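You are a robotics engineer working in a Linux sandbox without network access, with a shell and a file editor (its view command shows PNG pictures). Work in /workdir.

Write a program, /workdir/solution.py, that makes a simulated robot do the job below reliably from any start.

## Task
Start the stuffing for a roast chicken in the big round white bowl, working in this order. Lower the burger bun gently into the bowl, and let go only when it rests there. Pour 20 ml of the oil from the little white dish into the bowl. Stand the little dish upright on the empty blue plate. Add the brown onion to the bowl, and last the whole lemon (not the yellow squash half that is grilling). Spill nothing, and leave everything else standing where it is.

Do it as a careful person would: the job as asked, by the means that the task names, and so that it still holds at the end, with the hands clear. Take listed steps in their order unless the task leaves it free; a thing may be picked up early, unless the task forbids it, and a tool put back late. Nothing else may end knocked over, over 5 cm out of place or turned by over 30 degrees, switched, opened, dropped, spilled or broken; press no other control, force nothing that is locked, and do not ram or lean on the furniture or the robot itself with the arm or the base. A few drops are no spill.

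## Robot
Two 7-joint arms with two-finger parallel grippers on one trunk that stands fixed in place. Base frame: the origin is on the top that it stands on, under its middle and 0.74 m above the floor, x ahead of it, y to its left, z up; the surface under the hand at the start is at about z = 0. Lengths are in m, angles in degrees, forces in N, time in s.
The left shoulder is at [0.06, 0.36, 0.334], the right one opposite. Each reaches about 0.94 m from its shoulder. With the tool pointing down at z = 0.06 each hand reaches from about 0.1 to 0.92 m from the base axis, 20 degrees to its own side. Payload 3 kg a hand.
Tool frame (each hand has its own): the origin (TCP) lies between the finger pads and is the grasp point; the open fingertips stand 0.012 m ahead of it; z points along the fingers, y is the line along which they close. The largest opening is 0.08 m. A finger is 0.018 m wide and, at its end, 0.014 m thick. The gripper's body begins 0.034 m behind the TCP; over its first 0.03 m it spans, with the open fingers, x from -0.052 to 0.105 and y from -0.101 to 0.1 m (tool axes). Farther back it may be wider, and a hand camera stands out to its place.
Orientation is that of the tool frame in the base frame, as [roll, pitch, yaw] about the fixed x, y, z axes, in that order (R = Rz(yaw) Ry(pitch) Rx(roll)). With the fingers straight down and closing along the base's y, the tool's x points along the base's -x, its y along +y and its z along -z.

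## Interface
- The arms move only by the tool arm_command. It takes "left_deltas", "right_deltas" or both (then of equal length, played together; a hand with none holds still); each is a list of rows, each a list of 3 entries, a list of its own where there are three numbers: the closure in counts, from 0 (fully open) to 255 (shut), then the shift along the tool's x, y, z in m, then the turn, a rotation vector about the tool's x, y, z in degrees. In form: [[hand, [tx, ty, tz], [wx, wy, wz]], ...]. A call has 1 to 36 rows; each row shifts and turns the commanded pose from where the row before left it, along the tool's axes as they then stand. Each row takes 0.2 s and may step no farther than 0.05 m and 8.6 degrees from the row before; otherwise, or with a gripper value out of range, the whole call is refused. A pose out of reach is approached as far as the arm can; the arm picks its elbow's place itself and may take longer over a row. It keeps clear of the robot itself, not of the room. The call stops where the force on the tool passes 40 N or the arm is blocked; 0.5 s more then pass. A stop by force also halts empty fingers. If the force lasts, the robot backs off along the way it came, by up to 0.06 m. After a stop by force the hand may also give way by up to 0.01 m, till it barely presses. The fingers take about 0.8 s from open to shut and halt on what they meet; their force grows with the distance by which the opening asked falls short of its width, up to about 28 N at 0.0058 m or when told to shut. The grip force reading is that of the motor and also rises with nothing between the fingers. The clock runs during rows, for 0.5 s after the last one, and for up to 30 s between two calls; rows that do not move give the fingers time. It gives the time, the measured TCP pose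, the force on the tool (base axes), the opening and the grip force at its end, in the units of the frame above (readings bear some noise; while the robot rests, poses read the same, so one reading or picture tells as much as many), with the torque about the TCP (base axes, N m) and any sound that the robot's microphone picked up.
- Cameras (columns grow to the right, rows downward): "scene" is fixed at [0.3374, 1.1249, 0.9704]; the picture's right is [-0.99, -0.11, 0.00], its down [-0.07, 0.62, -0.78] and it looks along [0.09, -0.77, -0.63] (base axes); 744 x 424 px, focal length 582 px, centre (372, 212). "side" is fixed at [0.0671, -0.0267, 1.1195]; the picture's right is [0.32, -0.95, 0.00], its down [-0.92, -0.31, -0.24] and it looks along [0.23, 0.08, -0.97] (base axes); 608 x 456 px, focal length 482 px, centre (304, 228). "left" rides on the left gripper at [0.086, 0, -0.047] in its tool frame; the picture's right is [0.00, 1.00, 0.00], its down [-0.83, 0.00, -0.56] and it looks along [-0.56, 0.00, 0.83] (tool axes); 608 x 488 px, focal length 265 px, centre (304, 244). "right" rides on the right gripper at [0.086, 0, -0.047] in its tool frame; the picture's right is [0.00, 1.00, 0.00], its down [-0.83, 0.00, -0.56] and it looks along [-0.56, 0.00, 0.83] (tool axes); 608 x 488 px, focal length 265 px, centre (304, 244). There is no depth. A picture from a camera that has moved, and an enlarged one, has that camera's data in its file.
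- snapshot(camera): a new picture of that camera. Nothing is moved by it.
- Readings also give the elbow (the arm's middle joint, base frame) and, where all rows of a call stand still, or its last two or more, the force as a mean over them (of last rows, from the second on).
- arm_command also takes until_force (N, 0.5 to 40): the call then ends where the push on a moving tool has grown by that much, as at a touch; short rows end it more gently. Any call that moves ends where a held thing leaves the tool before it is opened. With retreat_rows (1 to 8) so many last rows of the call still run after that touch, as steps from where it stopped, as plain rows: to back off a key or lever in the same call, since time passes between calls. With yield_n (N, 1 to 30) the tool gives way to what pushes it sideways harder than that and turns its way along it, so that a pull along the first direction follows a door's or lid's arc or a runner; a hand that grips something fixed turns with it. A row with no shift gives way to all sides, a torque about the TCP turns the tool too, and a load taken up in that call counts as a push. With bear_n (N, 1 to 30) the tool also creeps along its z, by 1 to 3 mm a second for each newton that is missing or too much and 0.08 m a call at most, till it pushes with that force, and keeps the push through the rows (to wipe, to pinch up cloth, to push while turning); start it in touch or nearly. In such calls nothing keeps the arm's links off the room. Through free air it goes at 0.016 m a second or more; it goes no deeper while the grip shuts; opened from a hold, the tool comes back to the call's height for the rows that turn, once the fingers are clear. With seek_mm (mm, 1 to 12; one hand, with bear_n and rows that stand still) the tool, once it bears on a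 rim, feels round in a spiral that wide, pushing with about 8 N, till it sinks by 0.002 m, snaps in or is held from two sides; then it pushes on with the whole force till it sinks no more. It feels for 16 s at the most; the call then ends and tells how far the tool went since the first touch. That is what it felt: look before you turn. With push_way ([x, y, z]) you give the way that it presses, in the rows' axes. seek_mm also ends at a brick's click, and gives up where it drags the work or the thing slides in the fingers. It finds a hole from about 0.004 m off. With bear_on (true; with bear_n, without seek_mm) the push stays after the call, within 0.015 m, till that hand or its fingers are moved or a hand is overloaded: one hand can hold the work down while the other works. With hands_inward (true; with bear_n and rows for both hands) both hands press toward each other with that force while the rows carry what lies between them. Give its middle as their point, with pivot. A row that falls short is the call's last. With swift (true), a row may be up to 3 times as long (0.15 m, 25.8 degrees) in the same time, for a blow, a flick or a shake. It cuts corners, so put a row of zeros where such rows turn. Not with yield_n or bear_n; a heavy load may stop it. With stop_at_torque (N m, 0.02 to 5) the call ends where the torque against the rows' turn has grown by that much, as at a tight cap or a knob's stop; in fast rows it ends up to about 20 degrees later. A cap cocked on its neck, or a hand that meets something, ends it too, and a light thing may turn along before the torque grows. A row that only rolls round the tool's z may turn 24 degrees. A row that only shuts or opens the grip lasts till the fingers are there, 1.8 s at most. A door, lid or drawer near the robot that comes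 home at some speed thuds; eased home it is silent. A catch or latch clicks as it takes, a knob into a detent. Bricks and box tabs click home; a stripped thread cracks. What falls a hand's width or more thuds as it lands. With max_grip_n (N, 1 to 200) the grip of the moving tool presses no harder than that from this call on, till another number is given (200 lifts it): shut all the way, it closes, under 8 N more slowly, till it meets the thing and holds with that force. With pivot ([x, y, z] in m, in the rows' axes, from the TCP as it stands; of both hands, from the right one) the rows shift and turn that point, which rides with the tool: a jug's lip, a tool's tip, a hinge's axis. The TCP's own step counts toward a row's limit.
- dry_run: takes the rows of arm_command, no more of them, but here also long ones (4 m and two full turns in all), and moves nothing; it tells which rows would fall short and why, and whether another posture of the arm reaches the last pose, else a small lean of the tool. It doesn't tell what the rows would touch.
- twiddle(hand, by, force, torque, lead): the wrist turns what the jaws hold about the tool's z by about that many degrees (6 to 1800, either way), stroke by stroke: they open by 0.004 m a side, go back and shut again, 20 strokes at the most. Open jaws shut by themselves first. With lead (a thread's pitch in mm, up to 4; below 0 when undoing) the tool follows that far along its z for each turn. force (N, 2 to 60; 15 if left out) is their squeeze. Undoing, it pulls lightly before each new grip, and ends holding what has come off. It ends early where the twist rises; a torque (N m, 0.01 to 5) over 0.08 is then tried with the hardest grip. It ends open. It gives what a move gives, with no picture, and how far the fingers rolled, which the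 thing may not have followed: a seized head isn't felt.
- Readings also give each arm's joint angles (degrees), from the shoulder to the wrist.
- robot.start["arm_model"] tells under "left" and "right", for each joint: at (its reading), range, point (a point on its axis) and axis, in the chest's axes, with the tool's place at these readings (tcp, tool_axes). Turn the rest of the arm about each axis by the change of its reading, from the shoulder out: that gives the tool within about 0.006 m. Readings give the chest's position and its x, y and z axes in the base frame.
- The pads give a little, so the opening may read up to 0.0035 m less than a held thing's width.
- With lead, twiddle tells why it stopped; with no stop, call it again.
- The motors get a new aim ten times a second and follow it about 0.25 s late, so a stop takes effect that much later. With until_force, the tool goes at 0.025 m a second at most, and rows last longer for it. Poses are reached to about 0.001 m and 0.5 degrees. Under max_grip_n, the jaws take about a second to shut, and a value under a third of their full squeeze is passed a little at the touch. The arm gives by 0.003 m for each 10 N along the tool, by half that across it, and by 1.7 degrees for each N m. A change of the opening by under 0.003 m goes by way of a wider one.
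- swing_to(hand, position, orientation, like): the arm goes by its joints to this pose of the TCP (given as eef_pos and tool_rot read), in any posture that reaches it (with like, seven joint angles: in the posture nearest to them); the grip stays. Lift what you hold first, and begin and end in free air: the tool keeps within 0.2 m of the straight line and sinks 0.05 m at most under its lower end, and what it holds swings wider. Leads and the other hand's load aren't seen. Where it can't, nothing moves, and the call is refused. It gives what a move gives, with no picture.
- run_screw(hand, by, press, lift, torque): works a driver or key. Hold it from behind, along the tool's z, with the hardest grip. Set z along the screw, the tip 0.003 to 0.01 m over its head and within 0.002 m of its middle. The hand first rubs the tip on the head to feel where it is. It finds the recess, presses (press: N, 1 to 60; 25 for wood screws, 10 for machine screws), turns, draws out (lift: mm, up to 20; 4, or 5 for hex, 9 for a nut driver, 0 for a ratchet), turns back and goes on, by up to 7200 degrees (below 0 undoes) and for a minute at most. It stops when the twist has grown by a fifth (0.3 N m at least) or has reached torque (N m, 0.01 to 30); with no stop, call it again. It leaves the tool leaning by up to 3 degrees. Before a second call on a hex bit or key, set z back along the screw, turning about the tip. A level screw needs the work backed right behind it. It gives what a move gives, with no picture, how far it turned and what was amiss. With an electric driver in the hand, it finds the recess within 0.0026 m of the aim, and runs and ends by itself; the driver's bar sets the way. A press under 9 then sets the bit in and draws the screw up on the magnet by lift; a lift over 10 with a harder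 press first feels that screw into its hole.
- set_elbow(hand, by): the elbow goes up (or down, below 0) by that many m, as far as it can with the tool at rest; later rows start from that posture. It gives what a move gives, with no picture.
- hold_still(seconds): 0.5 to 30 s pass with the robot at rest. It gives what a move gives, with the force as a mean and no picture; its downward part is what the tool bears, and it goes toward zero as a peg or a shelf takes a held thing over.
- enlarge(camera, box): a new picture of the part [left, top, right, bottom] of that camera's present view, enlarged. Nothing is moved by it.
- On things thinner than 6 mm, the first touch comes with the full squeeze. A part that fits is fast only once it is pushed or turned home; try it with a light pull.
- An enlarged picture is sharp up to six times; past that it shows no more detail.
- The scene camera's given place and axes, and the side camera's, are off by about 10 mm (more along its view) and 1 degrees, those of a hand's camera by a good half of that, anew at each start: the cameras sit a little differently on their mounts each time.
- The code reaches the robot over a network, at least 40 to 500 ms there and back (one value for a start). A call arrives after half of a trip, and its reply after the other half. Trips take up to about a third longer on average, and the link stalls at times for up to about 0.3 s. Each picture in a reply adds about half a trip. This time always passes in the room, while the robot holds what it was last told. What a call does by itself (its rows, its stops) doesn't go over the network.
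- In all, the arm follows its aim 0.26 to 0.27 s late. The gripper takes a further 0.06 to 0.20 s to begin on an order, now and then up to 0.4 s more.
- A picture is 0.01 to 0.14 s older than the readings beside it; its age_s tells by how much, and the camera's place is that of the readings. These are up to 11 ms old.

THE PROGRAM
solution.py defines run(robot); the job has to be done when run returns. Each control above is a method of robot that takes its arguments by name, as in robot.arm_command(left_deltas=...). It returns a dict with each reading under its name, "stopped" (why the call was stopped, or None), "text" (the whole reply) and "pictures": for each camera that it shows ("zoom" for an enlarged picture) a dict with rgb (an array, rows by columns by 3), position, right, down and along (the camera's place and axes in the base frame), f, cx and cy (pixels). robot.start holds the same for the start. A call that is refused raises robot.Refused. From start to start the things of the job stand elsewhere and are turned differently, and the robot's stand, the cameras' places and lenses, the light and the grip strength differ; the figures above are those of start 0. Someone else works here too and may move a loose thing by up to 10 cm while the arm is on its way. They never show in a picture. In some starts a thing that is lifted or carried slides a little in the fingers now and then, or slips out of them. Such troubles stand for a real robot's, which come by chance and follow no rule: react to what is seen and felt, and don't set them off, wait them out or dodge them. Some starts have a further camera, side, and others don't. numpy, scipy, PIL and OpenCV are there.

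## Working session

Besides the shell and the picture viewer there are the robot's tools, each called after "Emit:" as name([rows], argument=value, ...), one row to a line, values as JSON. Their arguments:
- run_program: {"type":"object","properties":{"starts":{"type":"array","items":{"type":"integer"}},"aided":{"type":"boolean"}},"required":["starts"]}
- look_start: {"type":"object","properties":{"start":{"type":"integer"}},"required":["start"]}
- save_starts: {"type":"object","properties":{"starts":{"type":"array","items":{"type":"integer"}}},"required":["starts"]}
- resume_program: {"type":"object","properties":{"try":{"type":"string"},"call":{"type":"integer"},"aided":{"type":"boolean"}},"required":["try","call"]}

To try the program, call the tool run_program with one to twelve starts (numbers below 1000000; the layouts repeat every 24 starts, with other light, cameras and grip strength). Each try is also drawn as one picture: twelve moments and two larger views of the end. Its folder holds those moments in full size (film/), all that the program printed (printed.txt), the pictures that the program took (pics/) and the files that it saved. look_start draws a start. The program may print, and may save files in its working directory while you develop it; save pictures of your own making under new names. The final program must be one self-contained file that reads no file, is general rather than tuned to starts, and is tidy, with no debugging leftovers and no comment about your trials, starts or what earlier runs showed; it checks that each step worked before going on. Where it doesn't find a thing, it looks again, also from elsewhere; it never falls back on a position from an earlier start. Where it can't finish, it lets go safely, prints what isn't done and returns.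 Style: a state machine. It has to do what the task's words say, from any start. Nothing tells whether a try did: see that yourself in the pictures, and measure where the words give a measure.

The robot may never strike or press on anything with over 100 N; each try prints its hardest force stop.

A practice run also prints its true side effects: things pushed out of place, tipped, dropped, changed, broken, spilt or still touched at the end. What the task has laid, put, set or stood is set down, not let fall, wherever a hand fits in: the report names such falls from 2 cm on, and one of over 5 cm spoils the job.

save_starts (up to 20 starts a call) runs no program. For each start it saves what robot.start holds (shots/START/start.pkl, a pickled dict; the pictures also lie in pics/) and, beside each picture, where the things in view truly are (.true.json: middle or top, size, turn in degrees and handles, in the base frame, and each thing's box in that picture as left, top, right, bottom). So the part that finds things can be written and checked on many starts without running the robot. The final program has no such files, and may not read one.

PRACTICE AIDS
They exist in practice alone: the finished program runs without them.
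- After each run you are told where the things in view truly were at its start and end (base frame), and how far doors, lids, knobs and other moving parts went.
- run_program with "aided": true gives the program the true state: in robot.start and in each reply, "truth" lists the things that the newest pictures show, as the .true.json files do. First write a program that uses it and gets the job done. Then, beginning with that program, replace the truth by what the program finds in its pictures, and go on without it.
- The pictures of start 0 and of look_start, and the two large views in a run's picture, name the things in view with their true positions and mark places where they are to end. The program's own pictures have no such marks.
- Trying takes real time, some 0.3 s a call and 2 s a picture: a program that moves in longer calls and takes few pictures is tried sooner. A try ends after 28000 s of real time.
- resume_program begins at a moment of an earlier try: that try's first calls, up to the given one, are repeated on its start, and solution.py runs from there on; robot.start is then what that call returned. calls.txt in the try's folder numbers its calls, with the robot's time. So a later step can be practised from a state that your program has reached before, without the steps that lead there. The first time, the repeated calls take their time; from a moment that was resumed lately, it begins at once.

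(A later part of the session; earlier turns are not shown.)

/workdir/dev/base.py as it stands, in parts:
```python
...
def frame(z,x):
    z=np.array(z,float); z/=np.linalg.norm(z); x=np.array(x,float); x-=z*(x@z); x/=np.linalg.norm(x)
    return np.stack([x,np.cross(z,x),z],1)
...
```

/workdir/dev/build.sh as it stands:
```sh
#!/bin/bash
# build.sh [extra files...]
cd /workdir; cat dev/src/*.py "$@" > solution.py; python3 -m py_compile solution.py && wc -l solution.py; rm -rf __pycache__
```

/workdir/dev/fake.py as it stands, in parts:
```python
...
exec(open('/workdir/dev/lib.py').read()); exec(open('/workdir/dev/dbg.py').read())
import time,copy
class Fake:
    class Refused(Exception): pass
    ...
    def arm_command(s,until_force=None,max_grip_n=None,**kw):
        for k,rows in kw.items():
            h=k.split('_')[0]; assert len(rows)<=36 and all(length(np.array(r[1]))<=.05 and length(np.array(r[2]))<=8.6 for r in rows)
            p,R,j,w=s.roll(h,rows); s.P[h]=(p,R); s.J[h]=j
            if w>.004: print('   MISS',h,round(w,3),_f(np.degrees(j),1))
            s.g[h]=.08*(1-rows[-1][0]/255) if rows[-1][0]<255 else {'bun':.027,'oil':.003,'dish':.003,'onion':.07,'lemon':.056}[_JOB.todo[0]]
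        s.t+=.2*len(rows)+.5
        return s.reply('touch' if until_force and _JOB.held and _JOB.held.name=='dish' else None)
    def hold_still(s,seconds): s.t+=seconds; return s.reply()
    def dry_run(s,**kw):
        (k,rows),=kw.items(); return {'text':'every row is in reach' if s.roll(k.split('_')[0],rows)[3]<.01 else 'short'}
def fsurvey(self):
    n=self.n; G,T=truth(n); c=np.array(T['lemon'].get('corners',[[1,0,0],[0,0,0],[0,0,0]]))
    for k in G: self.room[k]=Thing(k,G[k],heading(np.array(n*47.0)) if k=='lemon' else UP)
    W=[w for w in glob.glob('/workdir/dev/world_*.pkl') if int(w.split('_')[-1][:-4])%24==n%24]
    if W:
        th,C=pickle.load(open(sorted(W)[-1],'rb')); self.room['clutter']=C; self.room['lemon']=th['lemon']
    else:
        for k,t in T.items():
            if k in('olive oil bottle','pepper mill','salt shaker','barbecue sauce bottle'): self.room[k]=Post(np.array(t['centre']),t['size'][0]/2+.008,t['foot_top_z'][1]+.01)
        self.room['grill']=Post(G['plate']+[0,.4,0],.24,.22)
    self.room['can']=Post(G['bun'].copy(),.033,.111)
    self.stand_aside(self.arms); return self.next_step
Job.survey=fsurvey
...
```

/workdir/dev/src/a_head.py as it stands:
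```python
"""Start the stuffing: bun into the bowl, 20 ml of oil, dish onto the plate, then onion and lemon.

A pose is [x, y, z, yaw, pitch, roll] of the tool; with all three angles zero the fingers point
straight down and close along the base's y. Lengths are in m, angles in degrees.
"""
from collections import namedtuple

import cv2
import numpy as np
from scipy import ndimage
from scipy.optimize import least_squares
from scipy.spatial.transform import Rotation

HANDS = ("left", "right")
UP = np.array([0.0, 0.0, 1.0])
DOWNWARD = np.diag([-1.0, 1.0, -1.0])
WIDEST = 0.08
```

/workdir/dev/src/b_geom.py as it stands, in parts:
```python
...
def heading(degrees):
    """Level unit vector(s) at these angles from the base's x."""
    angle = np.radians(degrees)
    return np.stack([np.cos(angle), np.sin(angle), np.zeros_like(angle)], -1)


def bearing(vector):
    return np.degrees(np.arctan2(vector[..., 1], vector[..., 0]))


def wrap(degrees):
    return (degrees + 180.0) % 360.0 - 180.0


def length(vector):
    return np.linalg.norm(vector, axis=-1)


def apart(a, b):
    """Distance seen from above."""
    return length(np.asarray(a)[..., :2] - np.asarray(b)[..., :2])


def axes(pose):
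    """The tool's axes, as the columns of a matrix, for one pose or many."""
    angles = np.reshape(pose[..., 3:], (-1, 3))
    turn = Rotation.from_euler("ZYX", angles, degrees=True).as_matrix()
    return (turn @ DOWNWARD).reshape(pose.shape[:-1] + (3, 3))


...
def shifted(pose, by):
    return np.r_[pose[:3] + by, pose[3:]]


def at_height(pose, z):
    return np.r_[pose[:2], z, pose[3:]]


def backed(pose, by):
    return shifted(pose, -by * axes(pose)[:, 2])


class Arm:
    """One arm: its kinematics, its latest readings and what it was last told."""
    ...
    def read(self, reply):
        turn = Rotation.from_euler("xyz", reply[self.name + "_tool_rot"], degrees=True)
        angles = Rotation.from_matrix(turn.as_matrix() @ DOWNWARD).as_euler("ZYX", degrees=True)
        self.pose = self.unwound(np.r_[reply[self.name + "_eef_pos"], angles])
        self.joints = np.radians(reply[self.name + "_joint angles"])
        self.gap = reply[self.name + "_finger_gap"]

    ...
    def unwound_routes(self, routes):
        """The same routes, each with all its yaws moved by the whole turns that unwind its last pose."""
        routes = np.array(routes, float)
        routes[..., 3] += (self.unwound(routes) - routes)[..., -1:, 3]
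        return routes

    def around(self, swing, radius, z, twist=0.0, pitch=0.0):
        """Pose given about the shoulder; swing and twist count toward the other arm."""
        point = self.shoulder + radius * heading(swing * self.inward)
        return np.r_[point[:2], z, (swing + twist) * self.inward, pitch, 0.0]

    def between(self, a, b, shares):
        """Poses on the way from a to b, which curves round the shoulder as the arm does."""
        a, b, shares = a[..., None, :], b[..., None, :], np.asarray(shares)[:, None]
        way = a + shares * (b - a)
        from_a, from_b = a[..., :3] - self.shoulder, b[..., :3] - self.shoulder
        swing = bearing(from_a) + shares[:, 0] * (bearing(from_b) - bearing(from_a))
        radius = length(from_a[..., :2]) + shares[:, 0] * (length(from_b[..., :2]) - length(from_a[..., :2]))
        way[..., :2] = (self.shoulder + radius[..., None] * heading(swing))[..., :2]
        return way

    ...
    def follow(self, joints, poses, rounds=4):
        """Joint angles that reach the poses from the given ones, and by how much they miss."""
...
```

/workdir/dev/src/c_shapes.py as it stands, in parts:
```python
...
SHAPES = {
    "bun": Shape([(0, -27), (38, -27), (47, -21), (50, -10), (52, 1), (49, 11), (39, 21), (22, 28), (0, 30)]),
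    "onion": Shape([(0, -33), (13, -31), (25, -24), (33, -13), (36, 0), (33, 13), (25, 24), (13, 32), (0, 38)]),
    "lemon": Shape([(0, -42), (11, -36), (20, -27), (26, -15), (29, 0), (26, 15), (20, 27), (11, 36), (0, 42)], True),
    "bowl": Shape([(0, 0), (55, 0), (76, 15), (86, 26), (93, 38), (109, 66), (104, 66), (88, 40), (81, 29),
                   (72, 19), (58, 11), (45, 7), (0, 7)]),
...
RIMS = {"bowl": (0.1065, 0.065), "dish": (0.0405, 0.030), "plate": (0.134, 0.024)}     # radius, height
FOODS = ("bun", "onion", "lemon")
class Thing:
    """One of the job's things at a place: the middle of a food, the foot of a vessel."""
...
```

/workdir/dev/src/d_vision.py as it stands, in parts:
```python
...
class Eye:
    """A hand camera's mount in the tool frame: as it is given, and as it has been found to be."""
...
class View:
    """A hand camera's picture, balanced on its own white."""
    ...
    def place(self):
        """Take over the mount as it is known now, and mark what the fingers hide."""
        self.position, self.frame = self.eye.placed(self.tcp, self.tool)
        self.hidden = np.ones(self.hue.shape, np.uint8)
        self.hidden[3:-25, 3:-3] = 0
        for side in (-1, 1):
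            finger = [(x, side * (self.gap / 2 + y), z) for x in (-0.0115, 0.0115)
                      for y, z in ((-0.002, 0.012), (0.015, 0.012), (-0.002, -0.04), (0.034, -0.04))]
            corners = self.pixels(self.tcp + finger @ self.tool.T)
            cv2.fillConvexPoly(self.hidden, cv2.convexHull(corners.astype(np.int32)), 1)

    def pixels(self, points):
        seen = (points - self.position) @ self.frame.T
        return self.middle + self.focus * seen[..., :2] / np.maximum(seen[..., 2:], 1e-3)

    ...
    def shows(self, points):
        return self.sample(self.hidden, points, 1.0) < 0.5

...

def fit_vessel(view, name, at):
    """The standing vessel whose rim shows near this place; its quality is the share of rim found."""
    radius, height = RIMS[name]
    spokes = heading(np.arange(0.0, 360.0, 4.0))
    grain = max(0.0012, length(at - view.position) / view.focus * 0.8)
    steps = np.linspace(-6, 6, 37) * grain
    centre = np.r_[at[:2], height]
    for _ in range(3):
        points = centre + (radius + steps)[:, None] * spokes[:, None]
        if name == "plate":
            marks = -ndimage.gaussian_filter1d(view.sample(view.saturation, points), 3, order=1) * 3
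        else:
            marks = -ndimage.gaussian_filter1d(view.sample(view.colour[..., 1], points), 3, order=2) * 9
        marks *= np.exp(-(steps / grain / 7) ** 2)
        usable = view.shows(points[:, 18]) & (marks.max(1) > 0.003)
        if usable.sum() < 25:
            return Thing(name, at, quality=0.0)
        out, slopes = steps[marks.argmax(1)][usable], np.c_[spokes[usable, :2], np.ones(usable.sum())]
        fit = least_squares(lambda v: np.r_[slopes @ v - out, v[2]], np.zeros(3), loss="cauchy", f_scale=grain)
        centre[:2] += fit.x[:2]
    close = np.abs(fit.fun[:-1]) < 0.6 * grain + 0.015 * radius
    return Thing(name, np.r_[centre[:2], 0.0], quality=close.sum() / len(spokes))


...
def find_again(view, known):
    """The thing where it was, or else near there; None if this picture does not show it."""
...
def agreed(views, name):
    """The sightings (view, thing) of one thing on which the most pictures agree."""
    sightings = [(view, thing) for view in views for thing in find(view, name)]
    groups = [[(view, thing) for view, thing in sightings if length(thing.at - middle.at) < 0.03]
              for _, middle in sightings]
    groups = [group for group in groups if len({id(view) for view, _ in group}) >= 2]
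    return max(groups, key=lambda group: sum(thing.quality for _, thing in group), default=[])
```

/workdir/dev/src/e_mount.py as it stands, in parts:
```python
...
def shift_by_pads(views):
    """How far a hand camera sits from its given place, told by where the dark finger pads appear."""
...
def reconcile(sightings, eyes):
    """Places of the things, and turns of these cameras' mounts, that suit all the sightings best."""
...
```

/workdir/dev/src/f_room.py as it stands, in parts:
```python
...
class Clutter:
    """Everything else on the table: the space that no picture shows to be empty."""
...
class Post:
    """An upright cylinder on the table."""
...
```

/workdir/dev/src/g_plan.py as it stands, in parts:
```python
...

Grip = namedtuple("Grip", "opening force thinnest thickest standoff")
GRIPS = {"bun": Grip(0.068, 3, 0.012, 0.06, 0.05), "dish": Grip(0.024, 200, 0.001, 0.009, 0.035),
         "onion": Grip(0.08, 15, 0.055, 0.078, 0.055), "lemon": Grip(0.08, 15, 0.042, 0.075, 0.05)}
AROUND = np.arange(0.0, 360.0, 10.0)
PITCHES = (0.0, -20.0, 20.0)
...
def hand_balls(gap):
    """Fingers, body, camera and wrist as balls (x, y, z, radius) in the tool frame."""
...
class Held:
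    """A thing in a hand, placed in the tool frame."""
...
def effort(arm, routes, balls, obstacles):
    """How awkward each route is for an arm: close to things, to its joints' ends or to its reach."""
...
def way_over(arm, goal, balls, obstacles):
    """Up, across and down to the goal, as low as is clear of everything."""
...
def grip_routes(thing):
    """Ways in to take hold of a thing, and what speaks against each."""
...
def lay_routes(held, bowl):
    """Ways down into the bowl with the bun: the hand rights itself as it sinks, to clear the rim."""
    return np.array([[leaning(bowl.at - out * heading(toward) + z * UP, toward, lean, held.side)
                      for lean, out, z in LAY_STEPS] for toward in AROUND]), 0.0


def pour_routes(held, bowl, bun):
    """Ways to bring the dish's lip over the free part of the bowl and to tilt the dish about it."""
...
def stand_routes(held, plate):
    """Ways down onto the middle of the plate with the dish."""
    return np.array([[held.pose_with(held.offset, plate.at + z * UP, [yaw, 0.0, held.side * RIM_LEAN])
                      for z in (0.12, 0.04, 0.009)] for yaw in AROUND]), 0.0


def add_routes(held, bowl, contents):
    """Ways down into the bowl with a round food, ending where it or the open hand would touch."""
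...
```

View /workdir/dev/v.png

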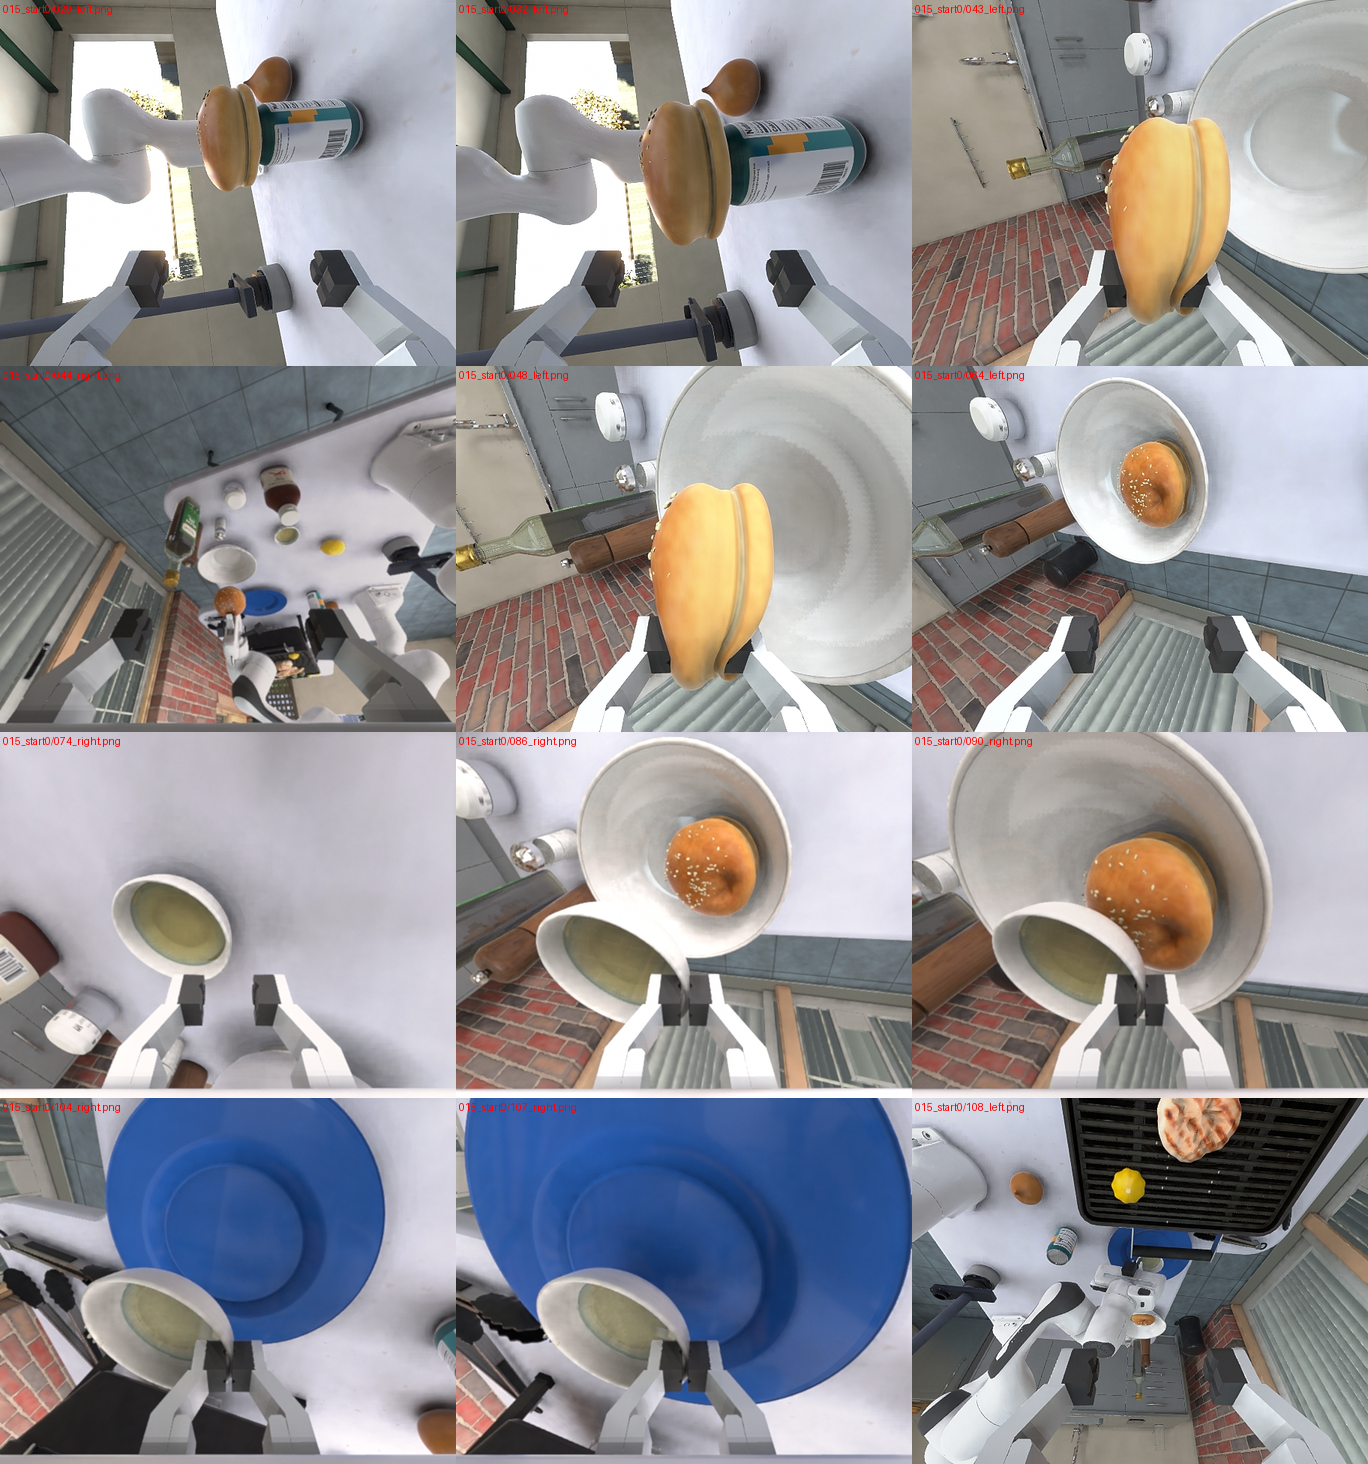

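```bash
cd /workdir && python3 - <<'E'
def sub(p,*pairs):
    p='dev/src/'+p; s=open(p).read()
    for a,b in pairs:
        assert s.count(a)==1,(p,a,s.count(a)); s=s.replace(a,b)
    open(p,'w').write(s)
sub('a_head.py',('from collections import namedtuple\n','import copy\nfrom collections import namedtuple\n'))
sub('b_geom.py',('''    def between(self, a, b, shares):''','''    def over(self, point, pitch=20.0):
        """A high pose, well within reach, whose camera looks down on a point."""
        swing = np.clip(bearing(point - self.shoulder) * self.inward, -45.0, 62.0)
        return self.around(swing, np.clip(apart(point, self.shoulder), 0.4, 0.62), HIGH, pitch=pitch)

    def imagined(self, pose):
        """This arm as it would stand at a pose, with its elbow up."""
        arm, swing = copy.copy(self), bearing(pose[:3] - self.shoulder) * self.inward
        plain = np.radians([[swing, 0.0, 0.0, 105.0, 0.0, 70.0, swing - pose[3] * self.inward]])
        arm.aim, arm.joints = pose, self.follow(plain, pose[None], 10)[0][0]
        return arm

    def between(self, a, b, shares):'''))
sub('a_head.py',('WIDEST = 0.08\n','WIDEST = 0.08                   # the open gripper\nHIGH = 0.46                     # a hand at this height is clear of everything on the table\n'))
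sub('d_vision.py',('''            corners = self.pixels(self.tcp + finger @ self.tool.T)
            cv2.fillConvexPoly(self.hidden, cv2.convexHull(corners.astype(np.int32)), 1)
''','''            self.hide(finger)

    def hide(self, points):
        """Mark as hidden what lies behind these points of the tool frame."""
        corners = self.pixels(self.tcp + points @ self.tool.T)
        cv2.fillConvexPoly(self.hidden, cv2.convexHull(corners.astype(np.int32)), 1)
'''),
('''def fit_vessel(view, name, at):
    """The standing vessel whose rim shows near this place; its quality is the share of rim found."""''',
'''def fit_vessel(view, name, at):
    """The standing vessel whose rim shows near this place; its quality is the share found of the rim in view."""'''),
('''        usable = view.shows(points[:, 18]) & (marks.max(1) > 0.003)''','''        shown = view.shows(points[:, 18])
        usable = shown & (marks.max(1) > 0.003)'''),
('''quality=close.sum() / len(spokes))''','''quality=close.sum() / (0.8 * shown.sum() + 0.2 * len(spokes)))'''),
)
E
cat > dev/src/h_job.py <<'E'


# ---------------------------------------------------------------- the job

SURVEY = {"left": [(15, 0.58, 0.46, 0, 20), (45, 0.55, 0.46, 0, 25), (30, 0.38, 0.46, 0, 30),
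                   (-5, 0.38, 0.46, 0, 30), (0, 0.62, 0.48, 165, 0), (28, 0.66, 0.46, 150, 0)],
          "right": [(12, 0.36, 0.46, 0, 30), (-25, 0.42, 0.46, 0, 30), (0, 0.58, 0.46, 0, 20),
                    (35, 0.58, 0.46, 0, 22), (20, 0.64, 0.46, 140, 0), (-14, 0.6, 0.5, 165, 0)]}
ASIDE = {"left": (-20, 0.47, 0.5, 105, -5), "right": (-35, 0.47, 0.5, 110, -5)}
STEPS = {"bun": "the bun is not in the bowl", "oil": "the oil is not poured", "dish": "the dish is not on the plate",
         "onion": "the onion is not in the bowl", "lemon": "the lemon is not in the bowl"}
BRISK, STEADY, SLOW, CREEP = (0.047, 8.0), (0.025, 5.0), (0.008, 2.0), (0.0012, 0.8)      # m and degrees a row
MOVED = 0.012                   # a thing that is seen farther than this from its place has been moved
MOST_SETBACKS = 12


class Setback(Exception):
    """A step did not go as planned."""


class Job:
    """The state machine: each state is a method that returns the next one."""

    def __init__(self, robot):
        self.robot = robot
        self.arms = [Arm(robot.start, name) for name in HANDS]
        self.eyes = {arm: Eye(robot.start["pictures"][arm.name], arm.pose) for arm in self.arms}
        self.fixtures = [Post(arm.shoulder, 0.085, 0.4) for arm in self.arms] + [Post(np.zeros(3), 0.05, 1.2)]
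        self.room = {"table": Post(np.zeros(3), 9.0, 0.0)}
        self.todo = list(STEPS)
        self.arm, self.held, self.setbacks = None, None, 0

    def run(self):
        state = self.survey
        while state:
            try:
                state = state()
            except (Setback, self.robot.Refused) as trouble:
                print(f"{state.__name__}: {trouble}")
                self.setbacks += 1
                state = self.recover if self.setbacks <= MOST_SETBACKS else None
        print("Not done: " + "; ".join(STEPS[step] for step in self.todo) if self.todo else "The job is done.")

    # ---- moving

    def note(self, reply):
        for arm in self.arms:
            arm.read(reply)
        return reply

    def play(self, ways, pace=BRISK, eased=False, **options):
        """Lead arms through their poses together; tells why the robot stopped early, if it did."""
        ways = {arm: way or [arm.aim] for arm, way in ways.items()}
        rows = {arm: arm.rows(arm.aim, way, arm.opening, *pace, eased) for arm, way in ways.items()}
        count = max(len(each) for each in rows.values())
        for each in rows.values():
            each += [[each[-1][0], [0.0] * 3, [0.0] * 3]] * (count - len(each))
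        for first in range(0, count, 36):
            deltas = {arm.name + "_deltas": each[first:first + 36] for arm, each in rows.items()}
            stopped = self.note(self.robot.arm_command(**deltas, **options))["stopped"]
            if stopped:
                break
        for arm, way in ways.items():
            short = length(arm.pose[:3] - way[-1][:3]) > 0.01 or np.abs(axes(arm.pose) - axes(way[-1])).max() > 0.06
            stopped = stopped or ("the arm fell short" if short else None)
            arm.aim = arm.pose if stopped else way[-1]
        return stopped

    def move(self, way, pace=BRISK, eased=False, **options):
        stopped = self.play({self.arm: list(way)}, pace, eased, **options)
        if stopped:
            raise Setback(stopped)
        self.check_hold()

    def feel(self, way, force, pace=CREEP):
        """Go slowly until something is touched; tells whether that happened."""
        stopped = self.play({self.arm: list(way)}, pace, until_force=force)
        self.check_hold()
        return bool(stopped)

    def rest(self, seconds=0.5):
        reply = self.note(self.robot.hold_still(seconds=seconds))
        for arm in self.arms:
            arm.aim = arm.pose
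        return reply

    def swing(self, arm, goal):
        """Take an empty hand up clear of the table, then by its joints to a high pose, the elbow up."""
        if np.abs(goal - arm.aim).max() < 1 and length(goal[:3] - arm.aim[:3]) < 0.01:
            return
        if arm.aim[2] < HIGH - 0.03:
            above = np.r_[arm.over(arm.aim[:3])[:3], arm.aim[3], 0.0, 0.0]
            self.play({arm: way_over(arm, above, hand_balls(WIDEST), self.obstacles())})
        if arm.pose[2] < HIGH - 0.08:
            raise Setback("the hand did not come clear of the table")
        turn = Rotation.from_matrix(axes(goal)).as_euler("xyz", degrees=True)
        like = np.degrees(arm.imagined(goal).joints)
        self.note(self.robot.swing_to(hand=arm.name, position=goal[:3].tolist(), orientation=turn.tolist(), like=like.tolist()))
        arm.aim = arm.pose

    def stand_aside(self, arm):
        self.swing(arm, arm.around(*ASIDE[arm.name]))

    def holding(self):
        return self.held is not None and GRIPS[self.held.name].thinnest < self.arm.gap < GRIPS[self.held.name].thickest

    def check_hold(self):
        if self.held and not self.holding():
            raise Setback(f"the {self.held.name} is not between the fingers")

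    def obstacles(self, *without):
        return [each for name, each in self.room.items() if name not in without]

    def balls(self):
        if self.held:
            return np.r_[hand_balls(self.arm.gap), self.held.balls()]
        return hand_balls(self.arm.opening)

    def travel(self, goal):
        way = way_over(self.arm, goal, self.balls(), self.obstacles())
        if self.held:
            for pose in way:
                self.move([pose], STEADY, eased=True)
        else:
            self.move(way, eased=True)

    # ---- looking

    def view(self, arm):
        view = View(self.robot.snapshot(camera=arm.name)["pictures"][arm.name], self.eyes[arm], arm.gap)
        if self.held and arm is self.arm:
            view.hide(self.held.balls()[:, :3])
        return view

    def look(self, name):
        """Find a thing again, with the working hand's camera or else the other; tells how it has moved."""
        self.rest()
        known = self.room[name]
        for arm in sorted(self.arms, key=lambda arm: arm is not self.arm):
            view = self.view(arm)
            thing = find_again(view, known)
            if thing is None:
                continue
            moved, sight = thing.at - known.at, (thing.at - view.position) / length(thing.at - view.position)
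            if length(moved) < MOVED and arm is not self.arm:
                return np.zeros(3)
            if length(moved) < MOVED and name in FOODS:
                moved -= sight * (moved @ sight)
            for rider in self.riders(name):
                self.room[rider].at[:2] += moved[:2]
            self.room[name] = Thing(name, known.at + moved, thing.axis, thing.quality)
            return moved
        return None

    def seek(self, name):
        """Look for a thing from higher up, and from other sides."""
        start = self.arm.aim
        high = np.r_[self.arm.over(start[:3])[:2], 0.36, start[3:]]
        turn = 50.0 * np.sign(self.arm.over(start[:3])[3] + 45.0 * self.arm.inward - start[3])
        for pose in (high, high + [0, 0, 0, turn, 0, 0], high + [0, 0, 0.06, 2 * turn, 0, 0]):
            self.travel(pose)
            if self.look(name) is not None:
                return
        raise Setback(f"the {name} is not in sight")

    def riders(self, name):
        """What goes along when this thing is moved."""
        if name == "bowl":
            return [food for food in FOODS if food not in self.todo]
        return ["can"] if name == "bun" and self.room["bun"].at[2] > 0.1 else []

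    # ---- planning

    def onward(self, held):
        """The stations that a held thing still has to go to: the target and what else is met there, and the routes."""
        bowl = self.room["bowl"]
        if held.name == "bun":
            yield ("bowl", "table"), lay_routes(held, bowl)
        elif held.name == "dish":
            if "oil" in self.todo:
                yield ("bowl", "bun"), pour_routes(held, bowl, self.room["bun"])
            yield ("plate", "table"), stand_routes(held, self.room["plate"])
        else:
            inside = self.riders("bowl")
            yield ("bowl", *inside), add_routes(held, bowl, [self.room[food] for food in inside])

    def grip_costs(self, arm, name):
        """The routes to a thing and their costs for an arm, with what follows counted in."""
        thing = self.room[name]
        routes, dislike = grip_routes(thing)
        balls, sides = hand_balls(GRIPS[name].opening), np.sign(routes[:, -1, 5])
        cost = effort(arm, routes, balls, self.obstacles(name, *self.riders(name)) + self.fixtures) + dislike
        for side in np.unique(sides):
            for met, (further, against) in self.onward(Held(thing, routes[sides == side][0, -1])):
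                there = arm.imagined(arm.over(self.room[met[0]].at))
                cost[sides == side] += np.min(effort(there, further, balls, self.obstacles(name, *met)) + against)
        return routes, cost

    def reachable(self, routes, cost):
        """The cheapest route that the robot itself says it can follow."""
        arm = self.arm
        for k in np.argsort(cost)[:12]:
            route = arm.unwound_routes(routes[k])
            way = way_over(arm, route[0], self.balls(), self.obstacles()) + list(route[1:])
            rows = arm.rows(arm.aim, way, arm.opening, 0.12, 24.0)[:36]
            if cost[k] < 6 and "every row is in reach" in self.robot.dry_run(**{arm.name + "_deltas": rows})["text"]:
                return route
        raise Setback("no way there is clear and in reach")

    def approach(self, name, route):
        """Go to the route's first two poses and look from each; gives the rest, or None if the thing has moved."""
        self.travel(route[0])
        moved = self.look(name)
        if moved is not None and length(moved) < MOVED:
            route[:, :3] += moved
            self.move(route[1:2], STEADY, eased=True)
            moved = self.look(name)
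            if moved is not None and length(moved) < MOVED:
                route[:, :3] += moved
                return route[1:]
            self.move(route[:1], STEADY, eased=True)
        if moved is None:
            self.seek(name)
        return None

    def deliver(self):
        """Bring the held thing close to its next station; gives the route's last poses, or None to plan anew."""
        met, (routes, dislike) = next(self.onward(self.held))
        cost = effort(self.arm, routes, self.balls(), self.obstacles(*met) + self.fixtures) + dislike
        return self.approach(met[0], self.reachable(routes, cost))

    # ---- states

    def survey(self):
        """Look over the table with both hands, and find the things and the clutter."""
        views = {arm: [] for arm in self.arms}
        for arm in self.arms:
            arm.opening = WIDEST
        self.play({arm: [at_height(arm.aim, max(HIGH, arm.aim[2]))] for arm in self.arms})
        for k in range(len(SURVEY["left"])):
            self.play({arm: [arm.around(*SURVEY[arm.name][k])] for arm in self.arms})
            for arm in self.arms:
                views[arm].append(self.view(arm))
        for arm in self.arms:
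            self.eyes[arm].shift = shift_by_pads(views[arm])
        views = sum(views.values(), [])
        for view in views:
            view.place()
        sightings = {name: seen for name in SHAPES if (seen := agreed(views, name))}
        missing = [name for name in SHAPES if name not in sightings and (name in self.todo or name not in self.room)]
        if missing:
            raise Setback("not found: " + ", ".join(missing))
        self.room.update(reconcile(sightings, list(self.eyes.values())))
        for view in views:
            view.place()
        self.room["clutter"] = Clutter(views, [self.room[name] for name in SHAPES])
        if self.room["bun"].at[2] > 0.1:
            self.room["can"] = Post(self.room["bun"].at.copy(), 0.033, self.room["bun"].at[2] - SHAPES["bun"].seat)
        return self.next_step

    def next_step(self):
        if not self.todo:
            return self.finish
        if not self.held:
            return self.pick
        return {"bun": self.lay_bun, "oil": self.pour, "dish": self.stand_dish}.get(self.todo[0], self.add)

    def pick(self):
        name = "dish" if self.todo[0] == "oil" else self.todo[0]
        grip, at = GRIPS[name], self.room[name].at
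        self.arm = arm = min(self.arms, key=lambda arm: self.grip_costs(arm.imagined(arm.over(at)), name)[1].min())
        self.stand_aside(self.arms[arm is self.arms[0]])
        self.swing(arm, arm.over(at))
        arm.opening = grip.opening
        if self.look(name) is None:
            self.seek(name)
        route = self.approach(name, self.reachable(*self.grip_costs(arm, name)))
        if route is None:
            return self.pick
        self.feel(route, 4.0, SLOW)
        if length(arm.pose[:3] - route[-1, :3]) > 0.005:
            raise Setback(f"something was touched on the way to the {name}")
        arm.opening = grip.shut
        self.play({arm: []}, max_grip_n=grip.force)
        self.rest(1.5)
        self.held = Held(self.room.pop(name), arm.pose)
        self.check_hold()
        self.move([shifted(arm.aim, 0.08 * UP)], SLOW, eased=True)
        return self.next_step

    def let_go(self, opening):
        self.room[self.held.name], self.held = self.held.thing(self.arm.pose), None
        self.arm.opening = opening

    def lay_bun(self):
        route = self.deliver()
        if route is None:
            return self.lay_bun
        arm, bowl = self.arm, self.room["bowl"]
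        self.feel(route[1:], 2.0)
        self.rest(2.0)
        upper = axes(arm.aim)[:, 1] * np.sign(axes(arm.aim)[2, 1])
        self.let_go(arm.gap)
        self.room["bun"] = Thing("bun", bowl.at + 0.033 * heading(bearing(arm.aim[:3] - bowl.at)) + 0.037 * UP)
        while arm.opening < 0.045:
            arm.opening += 0.007
            self.move([shifted(arm.aim, 0.0035 * upper)])
        self.move([backed(arm.aim, 0.04)], (0.002, 1.0))
        self.move([backed(arm.aim, 0.13)], STEADY)
        return self.inspect

    def inspect(self):
        """See that a food has come to rest in the bowl."""
        name = self.todo[0]
        if self.look(name) is None:
            self.seek(name)
        if apart(self.room[name].at, self.room["bowl"].at) < RIMS["bowl"][0]:
            self.todo.remove(name)
        return self.next_step

    def pour(self):
        route = self.deliver()
        if route is None:
            return self.pour
        self.move(route[:2], SLOW)
        self.move(route[2:], (0.002, 1.0))
        self.todo.remove("oil")
        self.rest(13.0)
        self.move(route[1::-1], (0.008, 3.0))
        self.rest(2.0)
        return self.next_step

    def stand_dish(self):
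        route = self.deliver()
        if route is None:
            return self.stand_dish
        self.move([shifted(route[-1], 0.006 * UP)], SLOW, eased=True)
        if not self.feel([shifted(route[-1], -0.01 * UP)], 2.0):
            raise Setback("the dish did not meet the plate")
        self.let_go(GRIPS["dish"].opening)
        self.move([])
        self.move([backed(self.arm.aim, 0.04)], SLOW)
        self.move([backed(self.arm.aim, 0.08)], STEADY)
        self.todo.remove("dish")
        return self.next_step

    def add(self):
        route = self.deliver()
        if route is None:
            return self.add
        if not self.feel([shifted(route[-1], 0.012 * UP)], 2.0, SLOW):
            self.feel([shifted(route[-1], -0.03 * UP)], 2.0)
        self.let_go(min(WIDEST, self.arm.gap + 0.012))
        self.move([])
        self.move([backed(self.arm.aim, 0.04)], SLOW)
        self.move([shifted(self.arm.aim, 0.09 * UP)], STEADY)
        return self.inspect

    def finish(self):
        for arm in self.arms:
            self.stand_aside(arm)

    def recover(self):
        """Get clear of things after a setback; what is no longer held is looked for anew."""
        arm = self.arm
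        self.rest()
        if self.held and not self.holding():
            self.let_go(GRIPS[self.held.name].opening)
        if arm and arm.aim[2] < 0.25:
            self.play({arm: [backed(arm.aim, 0.04), shifted(backed(arm.aim, 0.04), 0.06 * UP)]}, SLOW)
        if self.held:
            return self.next_step
        for arm in self.arms:
            self.stand_aside(arm)
        for arm in self.arms:
            self.swing(arm, arm.around(*SURVEY[arm.name][0]))
        return self.survey


def run(robot):
    Job(robot).run()
E
python3 - <<'E'
p='/workdir/dev/src/g_plan.py'; s=open(p).read()
a=s.index('Grip = namedtuple'); b=s.index('AROUND =')
s=s[:a]+'''Grip = namedtuple("Grip", "opening shut force thinnest thickest standoff")
GRIPS = {"bun": Grip(0.068, 0.031, 3, 0.012, 0.06, 0.05), "dish": Grip(0.024, 0.0, 200, 0.001, 0.009, 0.035),
         "onion": Grip(0.08, 0.0, 15, 0.055, 0.078, 0.055), "lemon": Grip(0.08, 0.0, 15, 0.042, 0.075, 0.05)}
'''+s[b:]
open(p,'w').write(s)
E
cat > dev/dbg.py <<'E'


# ================= practice-only logging layer
import builtins as _b, traceback as _tb, os as _os
_LOG=[]
def print(*a):
    _LOG.append(' '.join(str(x) for x in a))
    if _ECHO: _b.print(_LOG[-1])
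_ECHO=False
_TN={'burger bun':'bun','onion':'onion','lemon':'lemon','white vegetable bowl':'bowl','white oil dish':'dish','blue meat plate':'plate'}
def _f(v,k=1000): return '('+','.join('%d'%round(x*k) for x in v)+')'
class _Spy:
    def __init__(s,robot): s.r=robot; s.start=robot.start; s.Refused=robot.Refused; s.T={}; s.t=0; s.n=0; s.raw={}; s.see(robot.start,True); s.last=robot.start
    def see(s,r,quiet=False):
        for t in r.get('truth',[]):
            k=_TN.get(t['name'],t['name']); c=np.array(t['centre']); s.raw[k]=t
            if k in s.T and length(c-s.T[k])>0.0025 and not quiet:
                own=_JOB.held is not None and _JOB.held.name==k; e=''
                if own:
                    p=_JOB.arm; q=copy.copy(p); q.read(s.last); e='inhand'+_f((c-q.pose[:3])@axes(q.pose))
                print(f"      {'truth' if own else 'TRUTH'} {k} {_f(s.T[k])}->{_f(c)}", 'tilt %s'%t['tilt'] if t.get('tilt') else '',e)
            if k not in s.T or length(c-s.T[k])>0.0025: s.T[k]=c
    def __getattr__(s,name):
        def call(**kw):
            r=getattr(s.r,name)(**kw); s.n+=1; s.t=r.get('t',s.t)
            if 'left_eef_pos' in r: s.last=r
            if name=='dry_run':
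                if 'every row is in reach' not in r['text']: print('   DRY:',r['text'][:260].replace('\n',' '))
            elif name in('arm_command','hold_still','swing_to') and _JOB.arm is not None:
                h=kw.get('hand') or ([k.split('_')[0] for k in kw if k.endswith('deltas')]+[_JOB.arm.name])[0]
                x={k:v for k,v in r.items() if 'sound' in k or 'heard' in k}
                print(f"    #{s.n} {s.t:.0f}s {name[:4]} {h[0]} {_f(r[h+'_eef_pos'])} gap {r[h+'_finger_gap']*1000:.1f}/{r.get(h+'_gripper_force')} F{r.get(h+'_mean force',r[h+'_wrist_force'])} J{_f(r[h+'_joint angles'],1)}",('STOP '+r['stopped'][:170]) if r.get('stopped') else '',('SOUND '+str(x)) if x else '')
            s.see(r)
            return r
        return call
def _wrap(name):
    f=getattr(Job,name)
    def g(self,*a,**k):
        print(f'== {name} #{_SPY.n} t={_SPY.t:.0f} todo={self.todo[:1]}'); return f(self,*a,**k)
    g.__name__=name; setattr(Job,name,g)
for _n in ('survey','pick','lay_bun','pour','stand_dish','add','finish','recover','give_up','check','seek','inspect','review','top_up'):
    if hasattr(Job,_n): _wrap(_n)
_look=Job.look
def _look2(self,name,*a,**k):
    m=_look(self,name,*a,**k); th=self.room[name]; t=_SPY.raw.get(name); e=''
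    if m is None: print(f'   look {name} #{_SPY.n} NOT SEEN'); return m
    if t:
        c=np.array(t['centre']); d=th.at-c
        if name in RIMS: d[2]=0
        if name=='onion': d[2]+=.006
        e='err'+_f(d)
    print(f'   look {name} #{_SPY.n} at{_f(th.at)} q{th.quality:.2f} {e}','MOVED'+_f(m) if length(m)>=MOVED else ''); return m
Job.look=_look2
_reach=Job.reachable
def _reach2(self,routes,cost):
    r=_reach(self,routes,cost); k=np.argmin(np.abs(routes[:,-1,:3]-r[-1,:3]).sum(1)+np.abs(wrap(routes[:,-1,3:]-r[-1,3:])).sum(1))
    print(f'   plan {self.arm.name} best {cost.min():.2f} took {cost[k]:.2f} end {_f(r[-1,:3])} {_f(r[-1,3:],1)}'); return r
Job.reachable=_reach2
def run(robot):
    global _SPY,_JOB
    _SPY=_Spy(robot); _JOB=Job(_SPY)
    try: _JOB.run()
    except Exception: print('CRASH',_tb.format_exc())
    _b.print(_LOG[-1][-300:],'setbacks',_JOB.setbacks)
    open('log.txt','w').write('\n'.join(_LOG)+'\n')
E
python3 - <<'E'
p='/workdir/dev/fake.py'; s=open(p).read()
s=s.replace("import time,copy","import time,copy\n_ECHO=True")
s=s.replace("    def hold_still","""    def swing_to(s,hand,position,orientation,like):
        s.P[hand]=(np.array(position),Rotation.from_euler('xyz',orientation,degrees=True).as_matrix()); s.J[hand]=np.radians(like); s.t+=3; return s.reply()
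    def hold_still""")
s=s.replace("    self.stand_aside(self.arms); return self.next_step","    return self.next_step")
open(p,'w').write(s)
E
python3 dev/fake.py 1 13 22 | grep -E 'plan|MISS|DRY|: |done|###|real'; dev/build.sh dev/dbg.py
```

```text
###### 1
   plan left best 0.04 took 0.04 end (370,137,141) (0,0,78)
   plan left best 0.04 took 0.04 end (522,-156,71) (-60,0,30)
   plan left best 0.32 took 0.32 end (218,-178,32) (-120,0,16)
   plan left best 0.04 took 0.04 end (540,-145,145) (-60,0,-15)
   plan left best 0.01 took 0.01 end (594,139,41) (-60,0,16)
   plan right best 0.58 took 0.58 end (327,427,43) (60,-20,0)
   plan right best 0.34 took 0.34 end (624,-127,57) (160,0,0)
   plan right best 0.24 took 0.24 end (255,75,31) (96,0,0)
   plan right best 0.08 took 0.08 end (598,-82,57) (80,0,0)
The job is done.
sim t 216 real 24
###### 13
   plan left best 0.06 took 0.06 end (306,89,141) (-20,0,78)
   plan left best 0.05 took 0.05 end (578,-182,71) (-100,0,30)
   plan left best 3.35 took 3.35 end (200,-264,32) (-170,0,16)
   plan left best 2.97 took 2.97 end (616,-149,145) (-130,0,-15)
   plan left best 0.06 took 0.06 end (541,96,41) (-70,0,16)
   plan right best 0.27 took 0.27 end (171,228,44) (120,0,0)
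   plan right best 0.24 took 0.24 end (675,-225,59) (120,0,0)
   plan right best 0.54 took 0.54 end (383,-220,31) (127,0,0)
   plan right best 0.27 took 0.27 end (684,-174,57) (40,0,0)
The job is done.
sim t 222 real 28
###### 22
   plan right best 0.06 took 0.06 end (384,-11,141) (20,0,78)
   plan right best 0.01 took 0.01 end (627,-317,71) (30,0,30)
   plan right best 0.41 took 0.41 end (251,-610,32) (20,0,16)
   plan right best 0.01 took 0.01 end (616,-299,145) (30,0,-15)
   plan right best 0.01 took 0.01 end (651,-26,41) (30,0,16)
   plan right best 0.08 took 0.08 end (242,184,44) (60,0,0)
   plan right best 0.29 took 0.29 end (572,-222,57) (120,0,0)
   plan left best 0.34 took 0.34 end (354,-277,31) (-46,0,0)
   plan left best 0.21 took 0.21 end (548,-249,63) (0,-20,0)
The job is done.
sim t 212 real 23
1174 solution.py
```

Emit:
run_program(starts=[0,1,2], aided=true)

```text
start 0: the program ran to its end; ended at 777 s after 363 calls; force stops 0; side effects: bun was dropped, not set down; picture: runs/016_start0/film.png
truly, at the start (base frame, m): burger bun middle [0.32, 0.228, 0.138]; white vegetable bowl middle [0.619, -0.172, 0.033], turned 170.0 degrees; white oil dish middle [0.383, -0.218, 0.015], turned -55.0 degrees; blue meat plate middle [0.58, 0.21, 0.013], turned -90.0 degrees; onion middle [0.243, 0.367, 0.039], turned 179.0 degrees; lemon middle [0.235, -0.107, 0.029]; lid middle [0.65, -0.43, 0.282], turned -70.0 degrees; olive oil bottle middle [0.65, -0.43, 0.144], turned -70.0 degrees; pepper mill middle [0.67, -0.35, 0.09], turned -90.0 degrees; barbecue sauce bottle flip lid middle [0.38, -0.44, 0.2], turned to -0.0 degrees (shut 0.0, open 150.0); yellow squash half middle [0.487, 0.48, 0.209], turned -90.0 degrees; salt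 shaker middle [0.58, -0.34, 0.044], turned -90.0 degrees; dial middle [0.5, -0.43, 0.048], turned to 0.0 degrees (shut 0.0, open 355.0); thick chicken breast middle [0.558, 0.585, 0.216]; short tongs middle [0.818, 0.304, 0.019], turned 175.0 degrees; barbecue sauce bottle middle [0.38, -0.44, 0.098], turned -10.0 degrees
truly, at the end (base frame, m): burger bun middle [0.313, -0.026, 0.024]; white vegetable bowl middle [0.619, -0.172, 0.033], turned 170.0 degrees; white oil dish middle [0.383, -0.218, 0.015], turned -55.0 degrees; blue meat plate middle [0.58, 0.21, 0.013], turned -90.0 degrees; onion middle [0.243, 0.367, 0.039], turned 179.0 degrees; lemon middle [0.235, -0.107, 0.029]; thick chicken breast middle [0.558, 0.585, 0.216]; yellow squash half middle [0.487, 0.48, 0.209], turned -90.0 degrees; cast iron grate middle [0.565, 0.682, 0.193], turned -85.0 degrees; gas grill middle [0.565, 0.682, 0.103], turned -85.0 degrees
truly, parts that move: barbecue sauce bottle flip lid turns from 0 (shut) to 150 (open) degrees: -0 at the start, -0 to -0 on the way, -0 at the end; dial turns from 0 (shut) to 355 (open) degrees: 0 at the start, 0 to 0 on the way, 0 at the end
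Not done: the bun is not in the bowl; the oil is not poured; the dish is not on the plate; the onion is not in the bowl; the lemon is not in the bowl setbacks 13

start 1: the program ran to its end; ended at 910 s after 363 calls; force stops 0; side effects: bun was dropped, not set down; burger bun was let fall 12 cm into its place; picture: runs/016_start1/film.png
truly, at the start (base frame, m): burger bun middle [0.37, 0.178, 0.138]; white vegetable bowl middle [0.572, -0.127, 0.033], turned -1.0 degrees; white oil dish middle [0.254, -0.199, 0.015], turned -41.0 degrees; blue meat plate middle [0.63, 0.16, 0.013], turned -90.0 degrees; onion middle [0.329, 0.43, 0.039], turned -18.0 degrees; lemon middle [0.255, 0.077, 0.029]; yellow squash half middle [0.537, 0.43, 0.209], turned -90.0 degrees; thick chicken breast middle [0.608, 0.535, 0.216]; drink can middle [0.37, 0.18, 0.058], turned -90.0 degrees; lid middle [0.7, -0.48, 0.282], turned -70.0 degrees; salt shaker middle [0.63, -0.39, 0.044], turned -90.0 degrees; pepper mill middle [0.72, -0.4, 0.09], turned -90.0 degrees; barbecue sauce bottle flip lid middle [0.43, -0.49, 0.2], turned to -0.0 degrees (shut 0.0, open 150.0); olive oil bottle middle [0.7, -0.48, 0.144], turned -70.0 degrees; cast iron grate middle [0.615, 0.632, 0.193], turned -85.0 degrees; chicken strip middle [0.598, 0.658, 0.206]
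truly, at the end (base frame, m): burger bun middle [0.355, 0.026, 0.027]; white vegetable bowl middle [0.572, -0.127, 0.033], turned -1.0 degrees; white oil dish middle [0.254, -0.199, 0.015], turned -41.0 degrees; blue meat plate middle [0.63, 0.16, 0.013], turned -90.0 degrees; onion middle [0.329, 0.43, 0.039], turned -18.0 degrees; lemon middle [0.255, 0.077, 0.029]; thick chicken breast middle [0.608, 0.535, 0.216]; yellow squash half middle [0.537, 0.43, 0.209], turned -90.0 degrees; chicken strip middle [0.598, 0.658, 0.206]; cast iron grate middle [0.615, 0.632, 0.193], turned -85.0 degrees; flat chicken breast middle [0.616, 0.741, 0.21]; gas grill middle [0.615, 0.632, 0.103], turned -85.0 degrees; drink can middle [0.37, 0.18, 0.058], turned -90.0 degrees
truly, parts that move: barbecue sauce bottle flip lid turns from 0 (shut) to 150 (open) degrees: -0 at the start, -0 to -0 on the way, -0 at the end; dial turns from 0 (shut) to 355 (open) degrees: 0 at the start, 0 to 0 on the way, 0 at the end
Not done: the bun is not in the bowl; the oil is not poured; the dish is not on the plate; the onion is not in the bowl; the lemon is not in the bowl setbacks 13

start 2: the program ran to its end; ended at 866 s after 409 calls; force stops 0; side effects: bun was dropped, not set down; burger bun was let fall 13 cm into its place; picture: runs/016_start2/film.png
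truly, at the start (base frame, m): burger bun middle [0.32, 0.128, 0.138]; white vegetable bowl middle [0.626, -0.164, 0.033], turned 178.0 degrees; white oil dish middle [0.222, -0.315, 0.015], turned -29.0 degrees; blue meat plate middle [0.58, 0.11, 0.013], turned -90.0 degrees; onion middle [0.268, 0.339, 0.039], turned -70.0 degrees; lemon middle [0.401, -0.211, 0.029]; yellow squash half middle [0.487, 0.38, 0.209], turned -90.0 degrees; thick chicken breast middle [0.558, 0.485, 0.216]; lid middle [0.65, -0.53, 0.282], turned -70.0 degrees; drink can middle [0.32, 0.13, 0.058], turned -90.0 degrees; salt shaker middle [0.58, -0.44, 0.044], turned -90.0 degrees; pepper mill middle [0.67, -0.45, 0.09], turned -90.0 degrees; barbecue sauce bottle flip lid middle [0.38, -0.54, 0.2], turned to -0.0 degrees (shut 0.0, open 150.0); olive oil bottle middle [0.65, -0.53, 0.144], turned -70.0 degrees; cast iron grate middle [0.565, 0.582, 0.193], turned -85.0 degrees; dial middle [0.5, -0.53, 0.048], turned to 0.0 degrees (shut 0.0, open 355.0)
truly, at the end (base frame, m): burger bun middle [0.627, -0.167, 0.035]; white vegetable bowl middle [0.626, -0.164, 0.033], turned 178.0 degrees; white oil dish middle [0.58, 0.108, 0.021], turned 100.0 degrees; blue meat plate middle [0.58, 0.11, 0.013], turned -90.0 degrees; onion middle [0.639, -0.102, 0.076], turned -47.0 degrees; lemon middle [0.401, -0.211, 0.029]; lid middle [0.65, -0.53, 0.282], turned -70.0 degrees; olive oil bottle middle [0.65, -0.53, 0.144], turned -70.0 degrees; barbecue sauce bottle flip lid middle [0.38, -0.54, 0.2], turned to -0.0 degrees (shut 0.0, open 150.0); pepper mill middle [0.67, -0.45, 0.09], turned -90.0 degrees; yellow squash half middle [0.487, 0.38, 0.209], turned -90.0 degrees
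truly, parts that move: barbecue sauce bottle flip lid turns from 0 (shut) to 150 (open) degrees: -0 at the start, -0 to -0 on the way, -0 at the end; dial turns from 0 (shut) to 355 (open) degrees: 0 at the start, 0 to 0 on the way, 0 at the end
Not done: the onion is not in the bowl; the lemon is not in the bowl setbacks 13
```

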